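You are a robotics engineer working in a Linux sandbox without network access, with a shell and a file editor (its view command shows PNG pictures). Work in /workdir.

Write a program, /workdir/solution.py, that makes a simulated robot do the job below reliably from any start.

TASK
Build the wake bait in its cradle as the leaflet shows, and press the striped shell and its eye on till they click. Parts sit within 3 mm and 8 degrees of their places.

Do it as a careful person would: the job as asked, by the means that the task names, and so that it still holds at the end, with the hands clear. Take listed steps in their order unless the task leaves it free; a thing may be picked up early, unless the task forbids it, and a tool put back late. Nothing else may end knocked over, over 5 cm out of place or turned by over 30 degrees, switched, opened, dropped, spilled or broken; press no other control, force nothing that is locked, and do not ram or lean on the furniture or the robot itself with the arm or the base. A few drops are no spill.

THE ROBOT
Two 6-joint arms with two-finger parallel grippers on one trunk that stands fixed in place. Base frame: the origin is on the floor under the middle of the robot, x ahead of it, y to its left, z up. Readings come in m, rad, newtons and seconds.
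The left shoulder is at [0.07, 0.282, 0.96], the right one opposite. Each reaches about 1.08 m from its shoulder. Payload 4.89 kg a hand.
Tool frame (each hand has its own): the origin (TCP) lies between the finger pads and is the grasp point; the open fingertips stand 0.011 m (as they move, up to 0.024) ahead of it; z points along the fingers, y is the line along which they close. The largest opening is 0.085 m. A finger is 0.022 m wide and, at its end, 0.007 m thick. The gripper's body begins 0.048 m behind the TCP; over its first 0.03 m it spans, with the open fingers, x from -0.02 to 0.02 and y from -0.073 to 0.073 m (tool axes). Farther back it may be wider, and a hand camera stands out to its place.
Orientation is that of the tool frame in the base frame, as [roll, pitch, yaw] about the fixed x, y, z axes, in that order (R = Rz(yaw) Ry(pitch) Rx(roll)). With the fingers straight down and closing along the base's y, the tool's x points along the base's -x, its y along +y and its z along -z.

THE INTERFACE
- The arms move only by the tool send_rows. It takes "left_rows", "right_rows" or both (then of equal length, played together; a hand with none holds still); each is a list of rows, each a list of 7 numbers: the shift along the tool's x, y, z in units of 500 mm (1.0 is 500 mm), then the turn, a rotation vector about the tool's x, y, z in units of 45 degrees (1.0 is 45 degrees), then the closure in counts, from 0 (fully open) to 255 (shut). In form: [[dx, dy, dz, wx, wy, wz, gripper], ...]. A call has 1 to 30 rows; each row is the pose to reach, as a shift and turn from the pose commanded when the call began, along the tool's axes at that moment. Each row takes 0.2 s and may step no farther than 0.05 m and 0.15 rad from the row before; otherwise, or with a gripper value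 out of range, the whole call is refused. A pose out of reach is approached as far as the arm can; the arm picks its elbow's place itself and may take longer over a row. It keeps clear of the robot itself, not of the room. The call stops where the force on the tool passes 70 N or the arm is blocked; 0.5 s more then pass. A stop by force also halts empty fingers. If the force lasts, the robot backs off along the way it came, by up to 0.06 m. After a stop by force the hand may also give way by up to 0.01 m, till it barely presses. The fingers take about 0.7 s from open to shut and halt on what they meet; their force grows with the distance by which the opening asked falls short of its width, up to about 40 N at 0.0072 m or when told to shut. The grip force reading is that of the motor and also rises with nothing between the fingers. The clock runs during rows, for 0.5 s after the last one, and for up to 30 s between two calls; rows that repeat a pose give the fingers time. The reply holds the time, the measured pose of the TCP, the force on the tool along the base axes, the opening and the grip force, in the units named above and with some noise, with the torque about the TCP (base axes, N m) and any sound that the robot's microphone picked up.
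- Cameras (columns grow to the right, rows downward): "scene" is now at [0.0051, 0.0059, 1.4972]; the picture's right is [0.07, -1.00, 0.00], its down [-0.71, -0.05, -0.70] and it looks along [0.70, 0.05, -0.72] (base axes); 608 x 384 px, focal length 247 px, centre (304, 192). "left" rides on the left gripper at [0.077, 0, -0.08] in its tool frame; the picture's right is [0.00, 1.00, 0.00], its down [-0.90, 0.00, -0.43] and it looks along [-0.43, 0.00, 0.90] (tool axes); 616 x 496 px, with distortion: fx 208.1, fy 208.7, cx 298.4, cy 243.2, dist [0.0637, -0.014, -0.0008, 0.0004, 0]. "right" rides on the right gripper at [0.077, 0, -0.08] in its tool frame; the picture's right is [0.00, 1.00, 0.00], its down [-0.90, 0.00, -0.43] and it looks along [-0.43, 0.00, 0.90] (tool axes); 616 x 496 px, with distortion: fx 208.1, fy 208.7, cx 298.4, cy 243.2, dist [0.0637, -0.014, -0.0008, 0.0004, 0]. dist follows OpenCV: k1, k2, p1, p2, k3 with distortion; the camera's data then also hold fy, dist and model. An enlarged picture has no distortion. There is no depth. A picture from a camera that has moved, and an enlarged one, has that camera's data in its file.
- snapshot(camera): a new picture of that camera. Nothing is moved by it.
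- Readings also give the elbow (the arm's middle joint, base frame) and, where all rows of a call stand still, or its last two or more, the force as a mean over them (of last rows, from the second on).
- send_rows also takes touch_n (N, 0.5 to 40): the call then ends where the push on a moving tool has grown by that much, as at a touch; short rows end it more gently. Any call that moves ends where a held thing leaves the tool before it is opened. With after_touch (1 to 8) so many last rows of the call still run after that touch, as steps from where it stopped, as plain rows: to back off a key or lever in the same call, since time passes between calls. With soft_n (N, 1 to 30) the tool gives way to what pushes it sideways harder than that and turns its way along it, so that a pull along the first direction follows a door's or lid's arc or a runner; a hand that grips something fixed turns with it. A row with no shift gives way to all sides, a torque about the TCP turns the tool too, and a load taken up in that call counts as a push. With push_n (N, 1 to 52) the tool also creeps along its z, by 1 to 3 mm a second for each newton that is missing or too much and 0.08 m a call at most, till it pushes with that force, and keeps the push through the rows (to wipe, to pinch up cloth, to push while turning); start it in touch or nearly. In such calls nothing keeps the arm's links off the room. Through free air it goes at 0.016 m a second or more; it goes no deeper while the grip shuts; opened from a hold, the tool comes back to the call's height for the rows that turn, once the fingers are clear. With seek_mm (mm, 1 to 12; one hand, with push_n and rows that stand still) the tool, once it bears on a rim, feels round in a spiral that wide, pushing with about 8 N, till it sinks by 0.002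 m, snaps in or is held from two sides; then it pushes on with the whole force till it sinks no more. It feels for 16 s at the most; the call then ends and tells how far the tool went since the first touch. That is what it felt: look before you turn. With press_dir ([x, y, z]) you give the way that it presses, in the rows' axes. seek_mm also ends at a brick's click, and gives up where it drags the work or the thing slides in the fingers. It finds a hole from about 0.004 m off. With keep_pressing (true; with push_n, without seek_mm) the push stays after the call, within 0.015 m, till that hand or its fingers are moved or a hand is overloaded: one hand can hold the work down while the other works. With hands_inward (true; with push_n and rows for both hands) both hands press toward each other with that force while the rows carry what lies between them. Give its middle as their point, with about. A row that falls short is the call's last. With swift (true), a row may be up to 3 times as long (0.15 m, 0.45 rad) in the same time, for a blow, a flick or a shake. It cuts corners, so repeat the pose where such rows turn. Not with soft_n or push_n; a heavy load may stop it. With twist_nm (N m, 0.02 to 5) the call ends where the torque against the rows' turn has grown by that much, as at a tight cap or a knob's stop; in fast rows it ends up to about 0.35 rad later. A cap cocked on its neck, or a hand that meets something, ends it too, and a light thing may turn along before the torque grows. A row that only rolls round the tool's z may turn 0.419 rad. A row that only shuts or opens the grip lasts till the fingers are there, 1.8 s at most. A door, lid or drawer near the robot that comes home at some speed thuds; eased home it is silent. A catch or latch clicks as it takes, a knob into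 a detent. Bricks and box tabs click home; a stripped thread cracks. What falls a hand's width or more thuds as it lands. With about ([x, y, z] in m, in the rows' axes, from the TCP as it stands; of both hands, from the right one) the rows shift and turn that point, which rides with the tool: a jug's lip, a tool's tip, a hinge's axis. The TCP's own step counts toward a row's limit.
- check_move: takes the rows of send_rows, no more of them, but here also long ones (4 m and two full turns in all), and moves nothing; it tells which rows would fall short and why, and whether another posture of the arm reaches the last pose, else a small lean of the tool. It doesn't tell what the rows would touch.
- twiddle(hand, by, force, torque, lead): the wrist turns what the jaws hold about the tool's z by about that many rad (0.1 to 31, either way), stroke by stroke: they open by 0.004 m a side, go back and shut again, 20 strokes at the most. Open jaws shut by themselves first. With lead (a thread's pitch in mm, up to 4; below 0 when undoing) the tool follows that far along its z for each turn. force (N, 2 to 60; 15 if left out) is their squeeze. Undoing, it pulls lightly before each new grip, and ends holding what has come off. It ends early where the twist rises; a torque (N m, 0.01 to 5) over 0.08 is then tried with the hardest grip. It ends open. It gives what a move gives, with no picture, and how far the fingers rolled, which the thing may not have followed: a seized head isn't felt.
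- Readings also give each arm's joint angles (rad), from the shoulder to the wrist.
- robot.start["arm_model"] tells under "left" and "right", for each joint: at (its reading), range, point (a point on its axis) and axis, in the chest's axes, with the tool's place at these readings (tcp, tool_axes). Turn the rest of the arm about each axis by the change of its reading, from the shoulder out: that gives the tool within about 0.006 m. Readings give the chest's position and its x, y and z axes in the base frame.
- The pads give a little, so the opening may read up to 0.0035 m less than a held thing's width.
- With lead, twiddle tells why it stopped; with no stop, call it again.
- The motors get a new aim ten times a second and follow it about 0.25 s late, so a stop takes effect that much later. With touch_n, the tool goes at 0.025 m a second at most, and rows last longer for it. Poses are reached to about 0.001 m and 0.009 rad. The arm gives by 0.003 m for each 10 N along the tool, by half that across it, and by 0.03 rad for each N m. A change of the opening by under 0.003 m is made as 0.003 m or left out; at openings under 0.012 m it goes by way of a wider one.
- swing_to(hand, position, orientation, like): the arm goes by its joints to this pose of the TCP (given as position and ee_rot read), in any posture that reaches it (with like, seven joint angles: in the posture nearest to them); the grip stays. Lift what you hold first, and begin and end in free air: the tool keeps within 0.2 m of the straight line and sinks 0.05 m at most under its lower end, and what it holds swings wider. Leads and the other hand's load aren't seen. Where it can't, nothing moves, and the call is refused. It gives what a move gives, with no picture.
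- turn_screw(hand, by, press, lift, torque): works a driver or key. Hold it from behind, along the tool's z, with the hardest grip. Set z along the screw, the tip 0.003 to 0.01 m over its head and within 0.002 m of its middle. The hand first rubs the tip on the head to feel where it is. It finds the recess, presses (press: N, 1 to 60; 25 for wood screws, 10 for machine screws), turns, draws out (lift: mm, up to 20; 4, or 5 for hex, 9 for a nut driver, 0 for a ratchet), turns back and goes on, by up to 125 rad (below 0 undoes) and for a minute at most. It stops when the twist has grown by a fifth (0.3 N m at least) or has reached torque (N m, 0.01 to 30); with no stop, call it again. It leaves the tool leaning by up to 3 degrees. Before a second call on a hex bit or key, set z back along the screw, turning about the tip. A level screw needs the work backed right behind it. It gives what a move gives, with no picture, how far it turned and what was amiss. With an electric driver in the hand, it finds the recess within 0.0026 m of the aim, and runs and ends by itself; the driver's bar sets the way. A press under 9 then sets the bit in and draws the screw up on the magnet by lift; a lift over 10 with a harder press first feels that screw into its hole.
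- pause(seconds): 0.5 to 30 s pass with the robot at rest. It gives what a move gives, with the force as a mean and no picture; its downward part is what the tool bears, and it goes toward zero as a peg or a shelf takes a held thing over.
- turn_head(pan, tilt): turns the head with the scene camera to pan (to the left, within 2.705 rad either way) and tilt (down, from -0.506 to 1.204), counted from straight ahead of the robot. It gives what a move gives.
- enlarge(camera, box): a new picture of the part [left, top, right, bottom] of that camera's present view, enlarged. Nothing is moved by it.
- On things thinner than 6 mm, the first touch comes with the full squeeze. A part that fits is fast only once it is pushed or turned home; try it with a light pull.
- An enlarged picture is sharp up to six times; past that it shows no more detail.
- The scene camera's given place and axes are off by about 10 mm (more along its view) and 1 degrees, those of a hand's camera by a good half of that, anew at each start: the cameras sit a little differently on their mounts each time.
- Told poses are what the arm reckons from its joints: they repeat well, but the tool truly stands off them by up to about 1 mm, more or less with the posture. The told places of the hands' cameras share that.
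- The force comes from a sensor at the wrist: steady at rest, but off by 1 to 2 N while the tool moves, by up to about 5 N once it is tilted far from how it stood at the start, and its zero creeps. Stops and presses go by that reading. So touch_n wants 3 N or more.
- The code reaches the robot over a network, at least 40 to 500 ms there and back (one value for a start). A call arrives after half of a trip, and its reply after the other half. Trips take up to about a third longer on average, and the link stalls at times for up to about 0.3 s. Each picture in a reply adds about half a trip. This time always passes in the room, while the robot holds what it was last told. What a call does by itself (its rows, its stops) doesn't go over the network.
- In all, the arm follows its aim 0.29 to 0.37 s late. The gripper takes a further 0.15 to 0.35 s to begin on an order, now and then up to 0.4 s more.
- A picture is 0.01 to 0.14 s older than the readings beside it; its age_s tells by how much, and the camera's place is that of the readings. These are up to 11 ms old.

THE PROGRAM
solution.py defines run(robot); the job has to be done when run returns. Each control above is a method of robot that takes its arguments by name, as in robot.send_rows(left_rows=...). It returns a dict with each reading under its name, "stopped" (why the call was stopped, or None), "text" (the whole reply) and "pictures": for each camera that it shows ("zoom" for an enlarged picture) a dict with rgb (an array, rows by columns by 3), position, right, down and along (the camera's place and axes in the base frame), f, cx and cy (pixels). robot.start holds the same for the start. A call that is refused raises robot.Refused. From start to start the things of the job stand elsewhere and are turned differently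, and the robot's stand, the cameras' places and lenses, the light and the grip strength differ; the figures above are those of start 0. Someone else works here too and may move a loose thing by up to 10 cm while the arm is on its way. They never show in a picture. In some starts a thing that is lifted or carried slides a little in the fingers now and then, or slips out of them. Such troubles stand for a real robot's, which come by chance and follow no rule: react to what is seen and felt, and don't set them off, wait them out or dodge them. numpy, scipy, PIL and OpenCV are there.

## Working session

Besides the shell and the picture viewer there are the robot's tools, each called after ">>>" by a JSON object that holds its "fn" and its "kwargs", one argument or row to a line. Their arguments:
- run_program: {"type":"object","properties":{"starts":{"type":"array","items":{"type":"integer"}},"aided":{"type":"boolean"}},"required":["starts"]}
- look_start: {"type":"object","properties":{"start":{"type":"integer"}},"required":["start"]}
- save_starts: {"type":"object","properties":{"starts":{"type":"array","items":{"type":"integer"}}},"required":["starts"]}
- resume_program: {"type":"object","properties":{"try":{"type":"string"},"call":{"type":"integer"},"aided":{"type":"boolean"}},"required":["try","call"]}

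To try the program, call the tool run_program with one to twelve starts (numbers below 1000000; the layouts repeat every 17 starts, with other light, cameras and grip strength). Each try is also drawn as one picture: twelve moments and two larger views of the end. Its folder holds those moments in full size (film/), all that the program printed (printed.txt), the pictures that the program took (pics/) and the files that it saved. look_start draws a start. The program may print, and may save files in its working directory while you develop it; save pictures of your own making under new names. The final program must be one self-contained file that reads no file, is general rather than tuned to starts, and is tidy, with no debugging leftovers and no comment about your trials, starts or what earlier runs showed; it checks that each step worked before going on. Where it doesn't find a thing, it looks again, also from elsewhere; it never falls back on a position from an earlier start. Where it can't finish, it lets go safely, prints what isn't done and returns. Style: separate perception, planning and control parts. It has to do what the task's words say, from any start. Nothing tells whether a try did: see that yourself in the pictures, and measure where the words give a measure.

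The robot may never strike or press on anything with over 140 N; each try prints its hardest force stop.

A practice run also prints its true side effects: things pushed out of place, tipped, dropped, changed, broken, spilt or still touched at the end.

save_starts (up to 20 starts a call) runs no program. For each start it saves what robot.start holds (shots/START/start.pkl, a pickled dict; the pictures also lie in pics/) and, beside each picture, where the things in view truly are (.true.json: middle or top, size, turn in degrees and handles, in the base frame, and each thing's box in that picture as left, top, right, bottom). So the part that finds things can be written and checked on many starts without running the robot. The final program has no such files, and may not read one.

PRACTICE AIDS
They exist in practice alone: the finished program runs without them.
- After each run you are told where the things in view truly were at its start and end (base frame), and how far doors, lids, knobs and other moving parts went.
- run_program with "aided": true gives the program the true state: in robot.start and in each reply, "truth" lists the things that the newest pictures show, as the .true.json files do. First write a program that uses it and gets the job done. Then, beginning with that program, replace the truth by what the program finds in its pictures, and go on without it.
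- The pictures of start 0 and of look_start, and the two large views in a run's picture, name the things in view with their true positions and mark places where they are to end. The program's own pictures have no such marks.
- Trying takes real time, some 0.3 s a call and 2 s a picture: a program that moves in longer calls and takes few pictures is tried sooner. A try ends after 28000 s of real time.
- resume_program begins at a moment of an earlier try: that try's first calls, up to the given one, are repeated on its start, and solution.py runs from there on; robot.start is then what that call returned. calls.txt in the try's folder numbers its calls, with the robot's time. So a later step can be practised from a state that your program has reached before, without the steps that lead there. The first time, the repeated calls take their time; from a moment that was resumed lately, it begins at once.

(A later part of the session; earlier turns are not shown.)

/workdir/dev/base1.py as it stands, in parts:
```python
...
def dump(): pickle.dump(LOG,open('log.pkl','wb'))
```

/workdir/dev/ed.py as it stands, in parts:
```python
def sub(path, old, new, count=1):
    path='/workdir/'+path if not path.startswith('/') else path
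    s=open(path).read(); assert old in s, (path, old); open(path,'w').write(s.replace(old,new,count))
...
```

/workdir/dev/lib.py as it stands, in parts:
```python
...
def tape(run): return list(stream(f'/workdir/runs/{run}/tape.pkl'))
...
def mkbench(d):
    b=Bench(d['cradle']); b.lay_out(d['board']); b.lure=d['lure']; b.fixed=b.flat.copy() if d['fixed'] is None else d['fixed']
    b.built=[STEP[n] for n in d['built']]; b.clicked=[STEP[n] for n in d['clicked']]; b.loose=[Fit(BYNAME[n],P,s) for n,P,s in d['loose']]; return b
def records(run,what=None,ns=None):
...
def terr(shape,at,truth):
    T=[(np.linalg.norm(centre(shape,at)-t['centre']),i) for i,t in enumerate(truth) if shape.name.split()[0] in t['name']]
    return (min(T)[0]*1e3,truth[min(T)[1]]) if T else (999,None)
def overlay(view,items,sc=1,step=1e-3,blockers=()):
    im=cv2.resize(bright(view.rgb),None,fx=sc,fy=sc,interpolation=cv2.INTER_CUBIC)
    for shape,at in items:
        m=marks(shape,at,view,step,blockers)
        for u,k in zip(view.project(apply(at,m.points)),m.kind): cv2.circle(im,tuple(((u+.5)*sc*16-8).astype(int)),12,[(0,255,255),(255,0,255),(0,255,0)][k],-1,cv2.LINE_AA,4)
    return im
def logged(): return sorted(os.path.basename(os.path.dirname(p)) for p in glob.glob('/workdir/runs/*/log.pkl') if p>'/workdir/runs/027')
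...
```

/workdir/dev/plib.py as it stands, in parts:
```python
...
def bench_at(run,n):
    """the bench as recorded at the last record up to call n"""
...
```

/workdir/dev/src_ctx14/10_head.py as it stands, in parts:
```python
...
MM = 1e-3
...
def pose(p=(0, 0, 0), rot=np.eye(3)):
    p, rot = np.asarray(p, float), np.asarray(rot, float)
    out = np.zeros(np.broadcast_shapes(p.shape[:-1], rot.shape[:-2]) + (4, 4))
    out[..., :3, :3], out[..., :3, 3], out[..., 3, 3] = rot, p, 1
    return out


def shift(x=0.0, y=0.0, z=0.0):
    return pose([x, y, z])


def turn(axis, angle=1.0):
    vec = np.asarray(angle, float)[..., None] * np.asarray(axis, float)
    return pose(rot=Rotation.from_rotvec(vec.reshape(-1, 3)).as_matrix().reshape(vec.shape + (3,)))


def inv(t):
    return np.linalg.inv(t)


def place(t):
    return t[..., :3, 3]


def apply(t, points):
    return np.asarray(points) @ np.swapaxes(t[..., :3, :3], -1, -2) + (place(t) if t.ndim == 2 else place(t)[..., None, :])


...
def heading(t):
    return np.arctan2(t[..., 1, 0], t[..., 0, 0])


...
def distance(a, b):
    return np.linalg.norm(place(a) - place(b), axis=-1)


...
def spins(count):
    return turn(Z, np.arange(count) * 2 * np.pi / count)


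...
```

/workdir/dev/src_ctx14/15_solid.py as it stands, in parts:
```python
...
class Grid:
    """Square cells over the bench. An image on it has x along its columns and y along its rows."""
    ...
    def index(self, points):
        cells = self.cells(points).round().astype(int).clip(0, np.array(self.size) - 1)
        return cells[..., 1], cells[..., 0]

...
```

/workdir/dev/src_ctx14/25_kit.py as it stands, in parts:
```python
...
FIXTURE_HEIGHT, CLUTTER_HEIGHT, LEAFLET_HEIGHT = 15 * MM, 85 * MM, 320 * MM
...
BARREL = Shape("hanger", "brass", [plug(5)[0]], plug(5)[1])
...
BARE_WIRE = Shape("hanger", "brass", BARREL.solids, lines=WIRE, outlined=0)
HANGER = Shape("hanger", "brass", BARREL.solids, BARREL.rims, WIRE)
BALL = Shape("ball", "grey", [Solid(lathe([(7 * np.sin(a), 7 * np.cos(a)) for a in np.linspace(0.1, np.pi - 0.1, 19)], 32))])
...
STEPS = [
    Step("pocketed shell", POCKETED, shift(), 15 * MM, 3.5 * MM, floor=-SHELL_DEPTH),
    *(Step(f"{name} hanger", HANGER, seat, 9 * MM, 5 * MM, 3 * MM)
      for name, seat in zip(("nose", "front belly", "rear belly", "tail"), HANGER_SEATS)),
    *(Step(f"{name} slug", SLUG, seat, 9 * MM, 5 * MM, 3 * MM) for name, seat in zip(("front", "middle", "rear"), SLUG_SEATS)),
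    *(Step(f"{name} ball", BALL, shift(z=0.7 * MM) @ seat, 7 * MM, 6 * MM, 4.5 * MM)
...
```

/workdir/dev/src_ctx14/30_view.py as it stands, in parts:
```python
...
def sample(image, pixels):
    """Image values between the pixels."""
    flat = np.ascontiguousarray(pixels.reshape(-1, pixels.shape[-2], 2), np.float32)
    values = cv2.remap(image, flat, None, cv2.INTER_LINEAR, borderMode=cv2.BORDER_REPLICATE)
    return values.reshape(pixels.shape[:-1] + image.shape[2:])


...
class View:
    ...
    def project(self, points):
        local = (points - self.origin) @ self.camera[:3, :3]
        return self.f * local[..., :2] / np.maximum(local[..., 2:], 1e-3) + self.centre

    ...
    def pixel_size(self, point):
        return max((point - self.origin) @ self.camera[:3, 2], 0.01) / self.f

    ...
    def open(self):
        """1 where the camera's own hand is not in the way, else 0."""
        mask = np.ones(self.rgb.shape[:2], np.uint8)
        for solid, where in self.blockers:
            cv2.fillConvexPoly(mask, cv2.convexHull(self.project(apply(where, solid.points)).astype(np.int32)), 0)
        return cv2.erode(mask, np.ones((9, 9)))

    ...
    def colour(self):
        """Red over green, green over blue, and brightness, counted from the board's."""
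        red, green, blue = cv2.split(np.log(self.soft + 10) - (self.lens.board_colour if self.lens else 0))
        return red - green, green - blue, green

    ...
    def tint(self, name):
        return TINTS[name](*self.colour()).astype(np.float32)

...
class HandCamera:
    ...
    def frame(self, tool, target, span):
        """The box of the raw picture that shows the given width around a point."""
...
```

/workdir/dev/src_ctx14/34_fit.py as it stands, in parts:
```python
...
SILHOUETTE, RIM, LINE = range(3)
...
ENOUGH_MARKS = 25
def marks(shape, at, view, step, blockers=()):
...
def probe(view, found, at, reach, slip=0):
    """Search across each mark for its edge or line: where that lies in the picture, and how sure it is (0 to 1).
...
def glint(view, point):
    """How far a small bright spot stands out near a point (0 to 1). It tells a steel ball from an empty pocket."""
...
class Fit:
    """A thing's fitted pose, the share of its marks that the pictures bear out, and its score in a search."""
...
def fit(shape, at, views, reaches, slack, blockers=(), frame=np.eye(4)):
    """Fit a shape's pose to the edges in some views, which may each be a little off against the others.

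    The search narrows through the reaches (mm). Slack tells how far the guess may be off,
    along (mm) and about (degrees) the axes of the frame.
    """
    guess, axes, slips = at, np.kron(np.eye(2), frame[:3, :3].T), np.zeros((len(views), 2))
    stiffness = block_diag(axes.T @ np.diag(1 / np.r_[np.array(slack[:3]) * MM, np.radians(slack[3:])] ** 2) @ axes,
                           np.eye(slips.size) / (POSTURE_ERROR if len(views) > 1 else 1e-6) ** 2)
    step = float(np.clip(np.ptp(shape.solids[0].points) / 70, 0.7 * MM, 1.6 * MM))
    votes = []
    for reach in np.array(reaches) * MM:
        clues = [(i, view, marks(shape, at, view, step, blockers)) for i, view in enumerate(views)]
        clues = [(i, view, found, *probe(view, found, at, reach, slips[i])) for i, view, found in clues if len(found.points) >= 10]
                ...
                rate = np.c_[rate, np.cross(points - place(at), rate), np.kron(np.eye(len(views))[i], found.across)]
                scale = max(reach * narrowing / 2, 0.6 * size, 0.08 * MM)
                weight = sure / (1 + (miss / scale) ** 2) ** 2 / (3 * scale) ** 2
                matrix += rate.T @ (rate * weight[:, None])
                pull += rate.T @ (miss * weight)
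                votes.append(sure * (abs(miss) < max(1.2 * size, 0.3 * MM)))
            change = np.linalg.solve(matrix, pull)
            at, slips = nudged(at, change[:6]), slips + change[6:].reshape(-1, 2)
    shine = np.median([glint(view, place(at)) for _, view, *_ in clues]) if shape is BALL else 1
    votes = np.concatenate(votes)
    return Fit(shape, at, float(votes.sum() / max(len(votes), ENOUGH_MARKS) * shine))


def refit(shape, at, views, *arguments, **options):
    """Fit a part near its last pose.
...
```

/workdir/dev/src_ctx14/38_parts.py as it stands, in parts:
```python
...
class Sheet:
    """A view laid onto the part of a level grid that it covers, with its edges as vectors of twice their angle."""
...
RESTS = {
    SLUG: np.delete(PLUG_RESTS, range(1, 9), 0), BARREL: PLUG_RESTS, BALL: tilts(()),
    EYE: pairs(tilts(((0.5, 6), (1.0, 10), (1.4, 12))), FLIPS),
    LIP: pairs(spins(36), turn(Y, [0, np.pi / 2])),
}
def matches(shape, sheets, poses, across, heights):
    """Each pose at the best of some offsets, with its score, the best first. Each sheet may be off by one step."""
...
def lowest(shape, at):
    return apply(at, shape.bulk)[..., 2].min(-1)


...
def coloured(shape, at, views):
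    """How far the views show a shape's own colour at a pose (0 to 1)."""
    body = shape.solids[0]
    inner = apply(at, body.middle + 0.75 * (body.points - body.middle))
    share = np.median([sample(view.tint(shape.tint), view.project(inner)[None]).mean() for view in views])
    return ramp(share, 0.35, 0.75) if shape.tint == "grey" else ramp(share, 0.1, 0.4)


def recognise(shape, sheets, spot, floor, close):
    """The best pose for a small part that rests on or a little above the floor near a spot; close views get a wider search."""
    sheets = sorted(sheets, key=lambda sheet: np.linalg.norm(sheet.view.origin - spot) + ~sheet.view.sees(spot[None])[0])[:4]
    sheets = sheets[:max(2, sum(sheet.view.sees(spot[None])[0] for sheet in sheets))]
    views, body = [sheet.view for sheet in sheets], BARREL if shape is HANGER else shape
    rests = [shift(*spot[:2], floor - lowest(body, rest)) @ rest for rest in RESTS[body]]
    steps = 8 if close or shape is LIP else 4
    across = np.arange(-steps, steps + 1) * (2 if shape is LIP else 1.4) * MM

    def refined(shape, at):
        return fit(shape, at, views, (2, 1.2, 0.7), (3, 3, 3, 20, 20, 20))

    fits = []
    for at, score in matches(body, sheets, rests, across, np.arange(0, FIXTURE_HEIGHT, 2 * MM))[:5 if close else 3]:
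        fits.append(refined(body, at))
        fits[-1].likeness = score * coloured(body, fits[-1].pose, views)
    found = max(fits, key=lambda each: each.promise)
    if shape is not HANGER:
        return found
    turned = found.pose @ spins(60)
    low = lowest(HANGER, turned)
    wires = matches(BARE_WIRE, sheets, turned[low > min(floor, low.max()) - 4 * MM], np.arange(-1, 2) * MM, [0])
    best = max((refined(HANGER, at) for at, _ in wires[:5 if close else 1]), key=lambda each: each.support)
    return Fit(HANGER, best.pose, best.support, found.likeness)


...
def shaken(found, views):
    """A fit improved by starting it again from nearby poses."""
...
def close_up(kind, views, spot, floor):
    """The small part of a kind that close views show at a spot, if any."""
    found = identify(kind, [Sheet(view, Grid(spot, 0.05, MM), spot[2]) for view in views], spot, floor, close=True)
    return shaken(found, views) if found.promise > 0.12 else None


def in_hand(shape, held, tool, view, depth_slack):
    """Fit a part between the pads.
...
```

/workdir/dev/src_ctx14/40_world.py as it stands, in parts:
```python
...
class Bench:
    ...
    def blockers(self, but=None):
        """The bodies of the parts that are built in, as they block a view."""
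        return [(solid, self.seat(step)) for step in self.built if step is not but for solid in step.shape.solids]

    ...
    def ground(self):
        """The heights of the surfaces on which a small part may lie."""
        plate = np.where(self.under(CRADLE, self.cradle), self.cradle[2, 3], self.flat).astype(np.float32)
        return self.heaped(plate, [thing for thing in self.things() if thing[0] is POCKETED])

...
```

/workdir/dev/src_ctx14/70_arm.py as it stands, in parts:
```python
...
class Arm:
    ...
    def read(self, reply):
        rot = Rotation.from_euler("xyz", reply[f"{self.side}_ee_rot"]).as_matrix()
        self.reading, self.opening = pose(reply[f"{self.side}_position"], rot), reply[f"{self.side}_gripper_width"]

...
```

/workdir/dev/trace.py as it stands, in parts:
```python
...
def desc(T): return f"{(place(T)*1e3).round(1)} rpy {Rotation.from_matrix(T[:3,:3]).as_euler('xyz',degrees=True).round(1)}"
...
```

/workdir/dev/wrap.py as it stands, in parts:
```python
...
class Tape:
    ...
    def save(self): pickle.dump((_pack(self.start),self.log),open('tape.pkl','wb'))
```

View /workdir/dev/m.png

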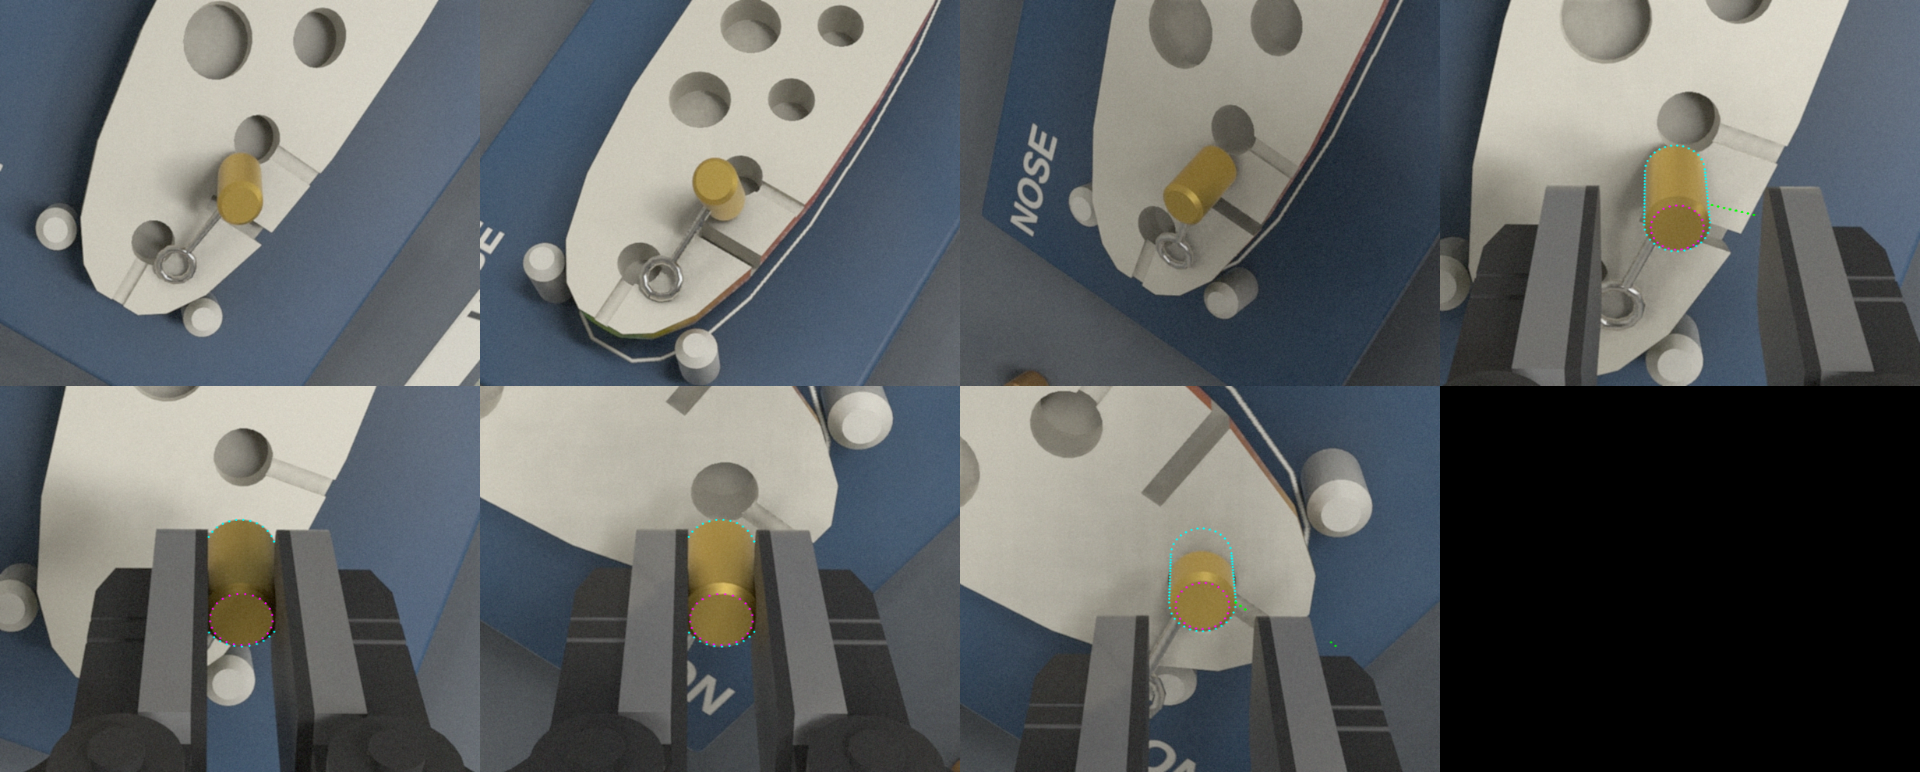

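```bash
cd /workdir; cat > dev/c3.py <<'E'
exec(open('/workdir/dev/plib.py').read())
def wire(at,views,blockers=()):
    n=s=0
    for v in views:
        m=marks(BARE_WIRE,at,v,0.7*MM,blockers)
        keep=m.kind==LINE
        if keep.sum()<1: continue
        e,sure=probe(v,m,at,0.8*MM); size=v.pixel_size(place(at))
        miss=((e-v.project(apply(at,m.points)))*m.across).sum(1)*size
        n+=keep.sum(); s+=(sure*(abs(miss)<max(1.2*size,0.5*MM)))[keep].sum()
    return n,s/max(n,1)
rows=[]
for run in logged()[-22:]:
    for r in records(run,('sits','confirm','approach')):
        if r['shape'] is not HANGER or r['support']<0.4: continue
        V=r['views']; e,t=terr(HANGER,r['pose'],r['truth'])
        f=fit(BARE_WIRE,r['pose'],V,(1,0.6),(1,1,1,3,3,3))
        w=r['pose']@turn(Z,0.9)
        g=fit(HANGER,w,V,(2,1,0.6),(1.5,1.5,2,3,3,5)); h=fit(BARE_WIRE,g.pose,V,(1,0.6),(1,1,1,3,3,3))
        rows.append((run,r['n'],r['what'],len(V),r['support'],e,*wire(r['pose'],V),f.support,g.support,h.support))
    tape.cache_clear()
pickle.dump(rows,open('dev/wires.pkl','wb'))
for what in ('sits','confirm','approach'):
  for nv in (1,3):
    R=[x for x in rows if x[2]==what and x[3]==nv]
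    if not R: continue
    A=np.array([x[4:] for x in R]); print(what,nv,len(R))
    for i,nm in enumerate(['support','err','nline','linesup','bare','wrong full','wrong bare']): print('   ',nm,np.percentile(A[:,i],[0,5,25,50,75,95,100]))
    for x in sorted(R,key=lambda x:x[8])[:4]: print('      ',x[:2],np.array(x[4:]))
E
time python3 dev/c3.py
```

```text
sits 1 86
    support [0.5  0.71 0.79 0.86 0.93 0.98 0.99]
    err [ 0.19  0.63  0.82  1.03  1.4   2.03 14.89]
    nline [11.  60.5 70.5 76.  76.  76.  76. ]
    linesup [0.34 0.7  0.88 0.97 1.   1.   1.  ]
    bare [0.31 0.64 0.87 0.92 0.96 1.   1.  ]
    wrong full [0.38 0.4  0.45 0.51 0.61 0.75 0.8 ]
    wrong bare [0.   0.   0.05 0.1  0.14 0.2  0.37]
       ('040_start127', 256) [ 0.74 14.89 11.    0.34  0.31  0.4   0.05]
       ('040_start111', 232) [ 0.93  1.1  68.    0.62  0.6   0.71  0.  ]
       ('034_start25', 224) [ 0.5   0.9  15.    1.    0.6   0.76  0.02]
       ('033_start24', 294) [ 0.78  0.86 76.    0.98  0.62  0.44  0.1 ]
sits 3 104
    support [0.72 0.78 0.81 0.84 0.87 0.89 0.94]
    err [0.42 0.56 0.87 1.06 1.3  1.71 1.96]
    nline [ 28.    52.6  194.25 216.   226.   226.   226.  ]
    linesup [0.41 0.55 0.63 0.69 0.8  0.93 0.99]
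    bare [0.43 0.58 0.67 0.75 0.84 0.94 0.98]
    wrong full [0.37 0.4  0.42 0.45 0.47 0.51 0.57]
    wrong bare [0.   0.02 0.05 0.07 0.09 0.13 0.23]
       ('032_start40', 497) [ 0.87  1.29 28.    0.43  0.43  0.48  0.  ]
       ('033_start19', 402) [ 0.87  0.9  32.    0.5   0.5   0.47  0.07]
       ('032_start33', 384) [  0.87   1.34 226.     0.5    0.53   0.44   0.11]
       ('040_start119', 631) [  0.85   1.53 111.     0.55   0.54   0.47   0.06]
confirm 3 6
    support [0.43 0.44 0.58 0.91 0.91 0.93 0.93]
    err [0.61 0.63 0.86 1.35 1.46 7.36 9.31]
    nline [216.  216.  216.  217.  219.5 221.5 222. ]
    linesup [0.48 0.52 0.71 0.99 0.99 1.   1.  ]
    bare [0.42 0.51 0.83 0.97 0.98 0.99 1.  ]
    wrong full [0.34 0.35 0.43 0.57 0.58 0.59 0.59]
    wrong bare [0.   0.01 0.02 0.03 0.03 0.11 0.13]
       ('040_start119', 269) [  0.43   9.31 222.     0.48   0.42   0.34   0.13]
       ('033_start21', 358) [  0.47   1.5  220.     0.62   0.79   0.38   0.03]
       ('040_start111', 212) [  0.93   1.34 216.     0.99   0.97   0.59   0.03]
       ('033_start17', 242) [  0.9    1.35 216.     1.     0.98   0.57   0.03]
approach 1 101
    support [0.8  0.88 0.92 0.94 0.95 0.99 1.  ]
    err [ 0.14  0.3   0.72  0.99  1.24  1.72 19.02]
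    nline [21. 50. 69. 76. 76. 76. 76.]
    linesup [0.03 0.95 0.97 0.99 1.   1.   1.  ]
    bare [0.03 0.87 0.95 0.98 1.   1.   1.  ]
    wrong full [0.5  0.54 0.58 0.62 0.77 0.99 1.  ]
    wrong bare [0.   0.   0.02 0.04 0.09 0.97 1.  ]
       ('040_start127', 242) [ 0.8  19.02 22.    0.03  0.03  0.6   0.03]
       ('034_start29', 222) [ 0.91  1.06 76.    0.97  0.68  0.61  0.1 ]
       ('034_start25', 210) [ 0.9   1.21 21.    1.    0.84  0.76  0.02]
       ('033_start26', 222) [ 0.87  0.84 76.    0.95  0.84  0.53  0.04]
real	0m42.817s
user	0m39.765s
sys	0m2.804s
```

```bash
cd /workdir; cat > dev/c4.py <<'E'
exec(open('/workdir/dev/plib.py').read())
r=next(records('040_start127',('close',),(239,)))
b=bench_at('040_start127',239); spot=r['spot']; V=r['views']; floor=b.ground()[b.grid.index(spot)]
print(spot*1e3,floor,[t for t in r['truth'] if 'hanger' in t['name']])
sheets=[Sheet(v,Grid(spot,.05,MM),spot[2]) for v in V]
bar=recognise(BARREL,sheets,spot,floor,True); print(desc(bar.pose),bar.support,bar.likeness)
turned=bar.pose@spins(60); low=lowest(HANGER,turned); print((low-floor)*1e3)
W=matches(BARE_WIRE,sheets,turned[low>min(floor,low.max())-4*MM],np.arange(-1,2)*MM,[0])
for at,s in W[:20]:
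    f=fit(HANGER,at,V,(2,1.2,.7),(3,3,3,20,20,20)); print('%.3f'%s,np.degrees(heading(at)).round(),'%.2f'%f.support,desc(f.pose))
E
python3 dev/c4.py
```

```text
[775.6  181.17 792.61] 0.7820125 [{'name': 'hook hanger', 'centre': [0.909, -0.141, 0.758], 'size': [0.034, 0.01, 0.018], 'yaw': -22.0, 'tilt': 0, 'foot_top_z': [0.749, 0.767]}, {'name': 'hook hanger', 'centre': [0.789, -0.034, 0.761], 'size': [0.034, 0.01, 0.018], 'yaw': 155.0, 'tilt': 11, 'foot_top_z': [0.749, 0.773]}, {'name': 'hook hanger', 'centre': [0.994, -0.026, 0.758], 'size': [0.034, 0.01, 0.018], 'yaw': 100.0, 'tilt': 0, 'foot_top_z': [0.749, 0.767]}, {'name': 'hook hanger', 'centre': [0.777, 0.193, 0.788], 'size': [0.034, 0.01, 0.018], 'yaw': 83.0, 'tilt': 19, 'foot_top_z': [0.774, 0.803]}]
[775.1 179.2 794.1] rpy [-37.8  -0.7  -1.9] 0.5154328942298889 0.36729097
[ 2.48  2.49  2.49  2.49  2.48  1.14 -0.18 -1.4  -2.53 -3.52 -4.35 -5.07 -5.62 -6.02 -6.24 -6.32 -6.3  -6.12 -5.77 -5.31 -4.66 -3.84 -2.92 -1.87 -0.67  0.64  1.99  2.5   2.48  2.5   2.54
  2.56  2.6   2.67  2.77  2.89  3.04  3.21  3.21  3.04  2.89  2.76  2.65  2.57  2.52  2.49  2.48  2.51  2.5   2.48  2.49  2.53  2.49  2.48  2.5   2.52  2.49  2.49  2.51  2.5 ]
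0.087 -172.0 0.34 [775.1 179.9 794.1] rpy [  32.7   -7.2 -171.8]
0.083 -115.0 0.35 [775.5 179.3 794. ] rpy [  15.1  -35.3 -112.9]
0.083 -177.0 0.42 [775.4 179.5 793.9] rpy [  36.6   -4.3 -175. ]
0.080 142.0 0.38 [775.3 179.  794.3] rpy [ 28.8  27.3 143.3]
0.079 -168.0 0.35 [774.9 179.8 794.1] rpy [  33.5   -8.9 -169.8]
0.066 137.0 0.43 [775.1 179.1 794.1] rpy [ 28.1  27.3 137.7]
0.060 148.0 0.43 [775.1 179.2 794. ] rpy [ 33.1  21.6 148.9]
0.059 -108.0 0.30 [775.3 179.7 794.2] rpy [  11.5  -35.6 -108.8]
0.055 -128.0 0.28 [774.9 179.8 794.2] rpy [  20.7  -30.  -131.9]
0.055 -135.0 0.35 [774.9 179.2 794.2] rpy [  25.6  -29.1 -137. ]
0.052 178.0 0.37 [775.5 179.2 793.9] rpy [  35.7    0.9 -178.1]
0.044 -56.0 0.36 [774.6 179.1 794.3] rpy [-23.9 -32.1 -56.4]
0.039 -63.0 0.34 [775.  179.2 794.1] rpy [-19.3 -35.  -62.3]
0.037 130.0 0.42 [774.8 178.9 794.4] rpy [ 26.7  28.1 134.7]
0.037 45.0 0.40 [775.1 179.3 794.1] rpy [-23.9  29.5  46.5]
0.035 -70.0 0.30 [775.5 179.1 794. ] rpy [ -9.7 -34.8 -69.2]
0.034 153.0 0.40 [775.  179.2 794.1] rpy [ 34.9  18.2 152.1]
0.025 39.0 0.31 [774.9 179.8 794.2] rpy [-22.6  28.9  44.7]
0.025 -141.0 0.31 [775.5 179.1 794.3] rpy [  27.3  -23.9 -137.7]
0.018 -16.0 0.31 [775.6 179.1 794.2] rpy [-32.5 -16.6 -19.9]
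```

```bash
cd /workdir; python3 - <<'E'
exec(open('dev/ed.py').read())
sub('src/38_parts.py','''    turned = found.pose @ spins(60)
''','''    turned = (shaken(found, views) if close and found.promise > 0.12 else found).pose @ spins(60)
''')
sub('src/34_fit.py','''    shine = np.median([glint(view, place(at)) for _, view, *_ in clues]) if shape is BALL else 1
    votes = np.concatenate(votes)
    return Fit(shape, at, float(votes.sum() / max(len(votes), ENOUGH_MARKS) * shine))
''','''    votes, kinds = np.concatenate(votes), np.concatenate([found.kind for _, _, found, *_ in clues])
    support = votes.sum() / max(len(votes), ENOUGH_MARKS)
    if shape is BALL:
        support *= np.median([glint(view, place(at)) for _, view, *_ in clues])
    if shape is HANGER and (kinds == LINE).sum() >= 10:
        support = min(support, 0.25 + votes[kinds == LINE].mean())
    return Fit(shape, at, float(support))
''')
sub('src/34_fit.py','''    along (mm) and about (degrees) the axes of the frame.
''','''    along (mm) and about (degrees) the axes of the frame. A ball counts only if it glints, and a hanger only with its wire.
''')
E
cat > dev/c4.py <<'E'
exec(open('/workdir/dev/plib.py').read())
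out=[]
for run in logged():
    for r in records(run,('close','in_hand','sits','approach')):
        if r.get('kind',r.get('shape')) is not HANGER: continue
        V=r['views']; t0=time.time()
        if r['what']=='close':
            b=bench_at(run,r['n']); spot=r['spot']; floor=b.ground()[b.grid.index(spot)]
            f=close_up((HANGER,),V,spot,floor)
            near_=min([np.linalg.norm(spot-t['centre']) for t in r['truth'] if 'hanger' in t['name']]+[9])
            if f is None: out.append((run,r['n'],'close',0,0,near_*1e3,999,0)); continue
            out.append((run,r['n'],'close',0,f.support,near_*1e3,terr(HANGER,f.pose,r['truth'])[0],time.time()-t0))
        else:
            if r['what']=='in_hand': f=in_hand(HANGER,inv(V[0].tool)@r['at'],V[0].tool,V[0],1)
            elif r['what']=='sits': f=refit(HANGER,r['at'],V,(2,1,.6),(1.5,1.5,2,3,3,5),mkbench(r['bench']).blockers(but=min(STEPS,key=lambda s:distance(r['bench']['lure']@s.seat,r['at']))),r['bench']['lure'])
            else: f=fit(HANGER,r['at'],V,(3,1.5,.8,.5),(2.5,2.5,.7,2,2,4),mkbench(r['bench']).blockers())
            out.append((run,r['n'],r['what'],r['support'],f.support,terr(HANGER,r['pose'],r['truth'])[0],terr(HANGER,f.pose,r['truth'])[0],time.time()-t0))
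    tape.cache_clear()
pickle.dump(out,open('dev/wires.pkl','wb'))
for what in ('close','in_hand','sits','approach'):
    R=[x for x in out if x[2]==what]; print(what,len(R),'time %.1f'%np.mean([x[7] for x in R]))
    for x in R:
        if (what=='close' and x[5]<16 and (x[4]<.75 or x[6]>2.5)) or (what=='close' and x[5]>=16 and x[4]>.3) or (what!='close' and (x[4]<x[3]-.12 or x[6]>x[5]+1)): print('   ',x[:2],np.array(x[3:]))
E
time python3 dev/c4.py
```

```text
Still running in the background as job /tmp/bash_jobs.1000/30078e807fd4 (pid 18827).
```

```bash
cd /workdir; grep -n "DROP\|BUILT\|!!" runs/040_start104/trace.txt | cut -c1-160 | head -50; grep -n "788\.\|789\." runs/040_start104/trace.txt | grep close | head -8 | cut -c1-200
```

```text
46:[ 157    58] DROP pocketed shell 5 32 [899.3 127.4 819.6] rpy [179.4   0.6 123. ]
47:[ 157    58] !! insert Slip a part slipped out of the left hand
61:[ 173    61] DROP pocketed shell 11 26 [869.7  75.7 827. ] rpy [ 179.9   -0.4 -156.6]
62:[ 173    61] !! insert Slip a part slipped out of the left hand
89:[ 211    68] DROP pocketed shell 3 6 [845.6  34.5 836.3] rpy [-179.5    0.1  -90.2]
90:[ 211    68] !! insert Slip a part slipped out of the left hand
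109:[ 235    72] BUILT pocketed shell
118:[ 245    73] DROP nose hanger 32 43 [808.8  93.8 833.5] rpy [166.2 -11.3  98.9]
119:[ 245    73] !! insert Slip a part slipped out of the left hand
145:[ 321   113] BUILT nose hanger
159:[ 341   114] BUILT front belly hanger
173:[ 362   116] BUILT rear belly hanger
187:[ 382   118] BUILT tail hanger
196:[ 392   120] DROP front slug 6 35 [757.8 235.2 839.2] rpy [179.8   0.2 138.8]
197:[ 392   120] !! insert Slip a part slipped out of the left hand
221:[ 457   151] BUILT front slug
235:[ 479   153] BUILT middle slug
244:[ 488   155] DROP rear slug 21 29 [780.   11.9 840.3] rpy [178.6   0.1  97.8]
245:[ 488   155] !! insert Slip a part slipped out of the left hand
269:[ 552   185] BUILT rear slug
283:[ 573   187] BUILT middle ball
298:[ 595   190] BUILT front ball
307:[ 605   193] DROP rear ball 15 23 [802.3  19.3 842.4] rpy [179.2   0.9 157.5]
308:[ 605   193] !! insert Slip a part slipped out of the left hand
345:[ 821   298] !! pick Trouble the ball is not where it was
378:[1040   409] !! there is no ball to be seen
406:[1247   509] !! there is no ball to be seen
435:[1459   609] !! there is no ball to be seen
463:[1666   703] !! there is no ball to be seen
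491:[1873   798] !! there is no ball to be seen
519:[2079   897] !! there is no ball to be seen
547:[2286  1000] !! there is no ball to be seen
576:[2498  1096] !! there is no ball to be seen
605:[2711  1193] !! there is no ball to be seen
639:[2926  1287] !! pick Trouble the right hand closed on nothing
254:[ 533   183]    close [789.  52. 792.] slug 0.39/0.80=0.312 [788.9  51.8 791.1] rpy [ 0.5 -2.  -2.2] TRUE e1.2 t2
318:[ 657   217]    close [788.  48. 789.] slug nothing
329:[ 764   266]    close [789.  48. 789.] slug 0.30/0.45=0.135 [787.9  48.  799.4] rpy [ 1.4 -2.2 -2.9] false
337:[ 806   293]    close [789.  48. 789.] slug 0.30/0.44=0.133 [788.   48.1 798.8] rpy [ 0.7 -0.8 -4.2] false
362:[ 915   352]    close [797.  47. 799.] slug 0.32/0.45=0.143 [788.5  47.6 800.2] rpy [-4.7  4.2 -6.8] false
401:[1229   507]    close [789.  48. 789.] slug 0.30/0.45=0.136 [788.3  48.3 798.7] rpy [ 2.2 -2.3 -8.2] false
468:[1711   726]    close [788.  47. 791.] slug nothing
472:[1729   742]    close [795.  20. 788.] slug nothing
```

```bash
cd /workdir; cat /tmp/bash_jobs.1000/30078e807fd4/std*; cat > dev/c2.py <<'E'
exec(open('/workdir/dev/plib.py').read())
from PIL import Image
ims=[]
for r in records('040_start104',('close',),(657,764)):
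    print(r['what'],r['n'],len(r['views']),[t for t in r['truth'] if 'ball' in t['name']])
    for v in r['views']: ims.append(overlay(v,[]))
Image.fromarray(np.vstack([np.hstack(ims[:3]),np.hstack(ims[3:6])])).save('dev/m.png')
E
python3 dev/c2.py
```

```text
real	15m56.682s
user	15m46.790s
sys	0m8.677s
close 309 time 1.9
    ('028_start3', 280) [ 0.    0.76 25.2   1.31  2.61]
    ('028_start3', 286) [ 0.    0.93 18.48  1.15  1.96]
    ('028_start3', 457) [ 0.    0.77 25.99  1.17  2.46]
    ('028_start3', 463) [ 0.    0.93 26.87  1.02  1.81]
    ('028_start3', 653) [ 0.    0.74 24.93  2.43  2.67]
    ('028_start3', 916) [ 0.    0.93 20.08  1.19  1.81]
    ('029_start11', 520) [ 0.    0.93 16.41  1.2   1.8 ]
    ('030_start3', 692) [ 0.    0.47 15.41  2.    1.85]
    ('030_start3', 741) [  0.   0.  14. 999.   0.]
    ('030_start3', 759) [  0.     0.    15.71 999.     0.  ]
    ('031_start11', 411) [ 0.    0.94 22.17  1.09  1.69]
    ('031_start11', 596) [ 0.    0.94 19.7   0.95  1.87]
    ('031_start15', 145) [ 0.    0.93 25.61  2.19  2.02]
    ('031_start15', 370) [ 0.    0.7  16.99  0.74  2.43]
    ('031_start15', 382) [ 0.    0.69 16.99  1.05  2.38]
    ('031_start15', 465) [ 0.    0.68 26.7   1.22  2.48]
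    ('031_start15', 471) [ 0.    0.73 17.06  1.02  2.31]
    ('031_start15', 522) [ 0.    0.7  14.2   0.97  2.62]
    ('031_start15', 534) [ 0.    0.76 24.4   1.21  2.42]
    ('031_start15', 540) [ 0.    0.71 14.2   1.04  2.44]
    ('031_start15', 617) [ 0.    0.75 29.26  1.41  2.99]
    ('031_start15', 629) [ 0.    0.74 29.26  1.2   2.29]
    ('031_start15', 635) [ 0.    0.73 11.79  1.19  2.53]
    ('031_start15', 698) [0.   0.75 5.21 1.36 2.24]
    ('031_start15', 704) [ 0.    0.69 14.86  1.07  2.29]
    ('031_start15', 781) [ 0.    0.71 26.56  1.03  2.06]
    ('031_start15', 787) [ 0.    0.72 11.9   1.16  2.39]
    ('031_start15', 793) [  0.     0.    10.89 999.     0.  ]
    ('031_start15', 799) [ 0.    0.74 24.02  1.03  2.36]
    ('031_start15', 805) [ 0.    0.68 26.56  1.55  2.1 ]
    ('031_start15', 811) [ 0.    0.74 11.9   1.37  2.51]
    ('031_start15', 868) [ 0.    0.68 16.76  1.18  2.29]
    ('031_start15', 874) [ 0.    0.69 23.29  1.19  2.38]
    ('031_start15', 880) [ 0.    0.67 16.76  1.1   2.35]
    ('031_start15', 892) [ 0.    0.77 23.29  1.2   2.35]
    ('031_start15', 969) [ 0.    0.7  18.44  1.2   2.45]
    ('031_start15', 975) [ 0.    0.71 27.52  1.21  2.38]
    ('031_start15', 981) [ 0.    0.7  18.44  1.05  1.98]
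    ('031_start15', 987) [ 0.    0.67 13.6   1.69  2.33]
    ('031_start15', 993) [ 0.    0.69 27.52  1.25  2.52]
    ('031_start15', 1050) [ 0.    0.71 14.5   1.29  2.49]
    ('031_start15', 1056) [ 0.    0.72 14.93  1.09  2.48]
    ('031_start15', 1062) [ 0.    0.71 14.5   1.26  2.43]
    ('031_start15', 1145) [ 0.    0.7  17.35  1.55  2.41]
    ('031_start15', 1151) [ 0.    0.74 12.23  1.23  2.45]
    ('031_start15', 1157) [ 0.    0.67 17.35  1.35  2.42]
    ('031_start15', 1163) [ 0.    0.71 12.23  1.2   2.48]
    ('031_start15', 1169) [ 0.    0.67 26.02  1.29  2.54]
    ('032_start40', 149) [ 0.    0.9  11.62  2.59  1.56]
    ('040_start119', 269) [ 0.    0.78 16.47  1.56  2.42]
    ('040_start127', 182) [  0.     0.    14.23 999.     0.  ]
in_hand 489 time 0.3
    ('028_start3', 1473) [0.73 0.   2.92 0.94 0.02]
    ('028_start3', 1475) [0.94 0.   2.64 2.91 0.02]
    ('028_start3', 1477) [1.   0.   3.05 2.4  0.02]
    ('028_start3', 1479) [1.   0.   3.74 3.49 0.02]
sits 404 time 0.2
approach 268 time 0.0
    ('040_start127', 242) [ 0.8   0.28 19.02 19.02  0.02]
close 657 3 [{'name': 'ballast slug', 'centre': [0.777, 0.047, 0.782], 'size': [0.011, 0.011, 0.018], 'yaw': -90.0, 'tilt': 2, 'foot_top_z': [0.773, 0.791]}, {'name': 'rattle ball', 'centre': [0.795, 0.06, 0.783], 'size': [0.014, 0.014, 0.014], 'yaw': 139.0, 'tilt': 8, 'foot_top_z': [0.774, 0.791]}, {'name': 'ballast slug', 'centre': [0.778, 0.023, 0.782], 'size': [0.011, 0.011, 0.018], 'yaw': 136.0, 'tilt': 2, 'foot_top_z': [0.773, 0.791]}, {'name': 'rattle ball', 'centre': [0.789, 0.047, 0.79], 'size': [0.014, 0.014, 0.014], 'yaw': 175.0, 'tilt': 16, 'foot_top_z': [0.781, 0.798]}, {'name': 'ballast slug', 'centre': [0.778, -0.001, 0.782], 'size': [0.011, 0.011, 0.018], 'yaw': -164.0, 'tilt': 2, 'foot_top_z':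 [0.773, 0.791]}, {'name': 'rattle ball', 'centre': [0.796, 0.036, 0.783], 'size': [0.014, 0.014, 0.014], 'yaw': 143.0, 'tilt': 13, 'foot_top_z': [0.774, 0.792]}]
close 764 3 [{'name': 'ballast slug', 'centre': [0.777, 0.047, 0.782], 'size': [0.011, 0.011, 0.018], 'yaw': -90.0, 'tilt': 2, 'foot_top_z': [0.773, 0.791]}, {'name': 'rattle ball', 'centre': [0.795, 0.06, 0.783], 'size': [0.014, 0.014, 0.014], 'yaw': 139.0, 'tilt': 8, 'foot_top_z': [0.774, 0.791]}, {'name': 'ballast slug', 'centre': [0.778, 0.023, 0.782], 'size': [0.011, 0.011, 0.018], 'yaw': 136.0, 'tilt': 2, 'foot_top_z': [0.773, 0.791]}, {'name': 'rattle ball', 'centre': [0.789, 0.047, 0.79], 'size': [0.014, 0.014, 0.014], 'yaw': 175.0, 'tilt': 16, 'foot_top_z': [0.781, 0.798]}, {'name': 'ballast slug', 'centre': [0.778, -0.001, 0.782], 'size': [0.011, 0.011, 0.018], 'yaw': -164.0, 'tilt': 2, 'foot_top_z': [0.773, 0.791]}, {'name': 'rattle ball', 'centre': [0.796, 0.036, 0.783], 'size': [0.014, 0.014, 0.014], 'yaw': 143.0, 'tilt': 13, 'foot_top_z': [0.774, 0.792]}]
```

View /workdir/dev/m.png

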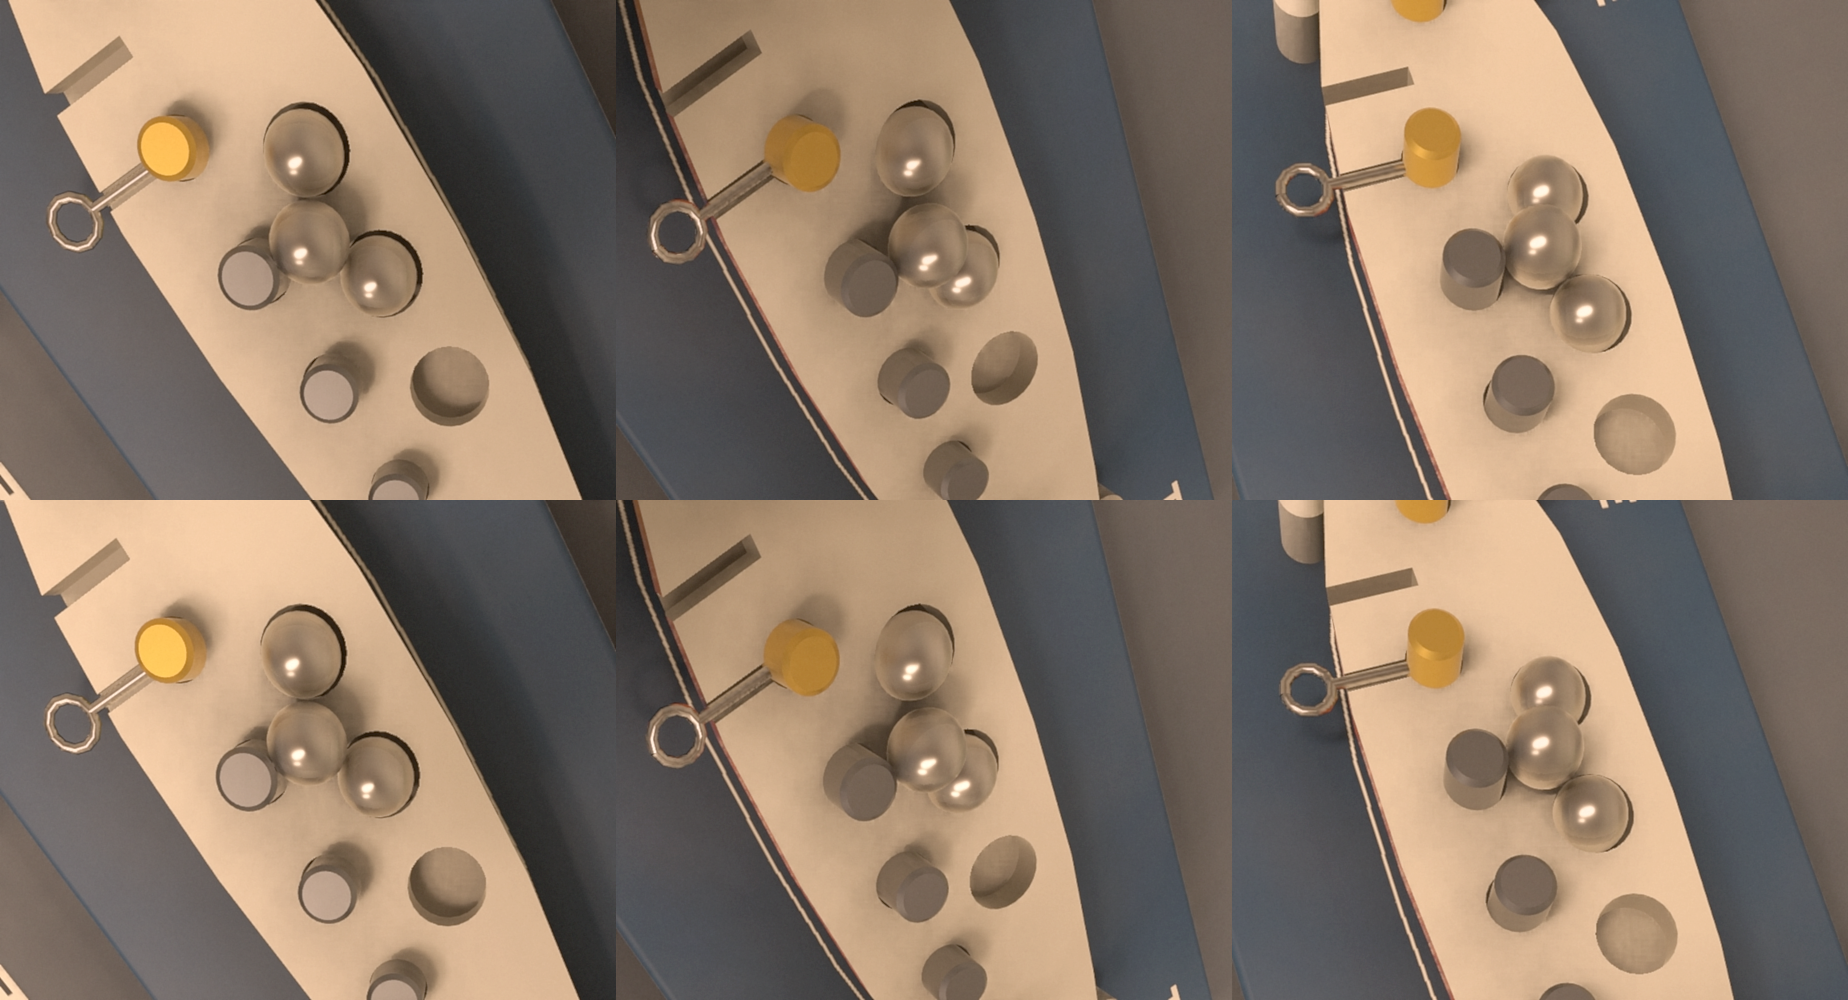

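```bash
cd /workdir; cat > dev/c4.py <<'E'
exec(open('/workdir/dev/plib.py').read())
for r in records('040_start104',('close',),(657,764,806,1711)):
    b=bench_at('040_start104',r['n']); spot=r['spot']; V=r['views']; floor=b.ground()[b.grid.index(spot)]
    sheets=[Sheet(v,Grid(spot,.05,MM),spot[2]) for v in V]
    f=fit(BALL,pose([.789,.047,.790]),V,(2,1.2,.7),(3,3,3,20,20,20)); print(r['n'],desc(f.pose),f.support,coloured(BALL,f.pose,V))
    body=BALL.solids[0]; inner=apply(f.pose,body.middle+.75*(body.points-body.middle))
    for v in V: print('   ',[sample(c,v.project(inner)[None]).mean().round(2) for c in (*v.colour(),v.tint('grey'),v.tint('white'))], glint(v,place(f.pose)))
    g=recognise(BALL,sheets,spot,floor,True); print('   rec',desc(g.pose),g.support,g.likeness)
    rests=[shift(*spot[:2],floor-lowest(BALL,rest))@rest for rest in RESTS[BALL]]
    print('   ',[(desc(a),s) for a,s in matches(BALL,sheets,rests,np.arange(-8,9)*1.4*MM,np.arange(0,FIXTURE_HEIGHT,2*MM))])
E
python3 dev/c4.py
```

```text
657 [788.6  47.7 789.6] rpy [ 1.2 -0.3 -3.6] 0.7628390789031982 1.0
    [np.float32(0.07), np.float32(0.12), np.float32(0.16), np.float32(0.96), np.float32(0.05)] 1.0
    [np.float32(0.08), np.float32(0.13), np.float32(0.08), np.float32(0.96), np.float32(0.05)] 1.0
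    [np.float32(0.07), np.float32(0.12), np.float32(0.19), np.float32(0.95), np.float32(0.06)] 1.0
   rec [777.   48.3 786.4] rpy [2.6 0.2 1.2] 0.0 0.38470912
    [('[777.   47.9 789.1] rpy [0. 0. 0.]', np.float32(0.38470912))]
764 [788.6  47.5 789.8] rpy [-3.3  4.7 -0.5] 0.7268248200416565 1.0
    [np.float32(0.07), np.float32(0.11), np.float32(0.18), np.float32(0.96), np.float32(0.04)] 1.0
    [np.float32(0.08), np.float32(0.12), np.float32(0.13), np.float32(0.97), np.float32(0.04)] 1.0
    [np.float32(0.07), np.float32(0.11), np.float32(0.14), np.float32(0.96), np.float32(0.04)] 1.0
   rec [777.6  48.1 787.7] rpy [ 1.5  0.7 -0.7] 0.0 0.3648593
    [('[777.5  48.  789.4] rpy [0. 0. 0.]', np.float32(0.36485934))]
806 [788.7  47.6 789.6] rpy [-2.7 -1.4  1.6] 0.7492288947105408 1.0
    [np.float32(0.07), np.float32(0.11), np.float32(0.22), np.float32(0.96), np.float32(0.05)] 1.0
    [np.float32(0.08), np.float32(0.12), np.float32(0.1), np.float32(0.96), np.float32(0.04)] 1.0
    [np.float32(0.07), np.float32(0.11), np.float32(0.17), np.float32(0.95), np.float32(0.05)] 1.0
   rec [777.2  49.3 788.9] rpy [-1.1 -1.6 -1. ] 0.0 0.3623375
    [('[777.5  49.4 789.4] rpy [0. 0. 0.]', np.float32(0.3623375))]
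1711 [788.6  47.8 789.8] rpy [-0.6  2.5 -0.6] 0.7356823086738586 1.0
    [np.float32(0.07), np.float32(0.12), np.float32(0.15), np.float32(0.96), np.float32(0.04)] 1.0
    [np.float32(0.08), np.float32(0.13), np.float32(0.07), np.float32(0.97), np.float32(0.04)] 1.0
    [np.float32(0.07), np.float32(0.12), np.float32(0.26), np.float32(0.95), np.float32(0.08)] 1.0
   rec [776.9  48.5 786.5] rpy [ 1.1  4.7 -0.9] 0.0 0.39686906
    [('[776.8  48.6 789.5] rpy [0. 0. 0.]', np.float32(0.39686906))]
```

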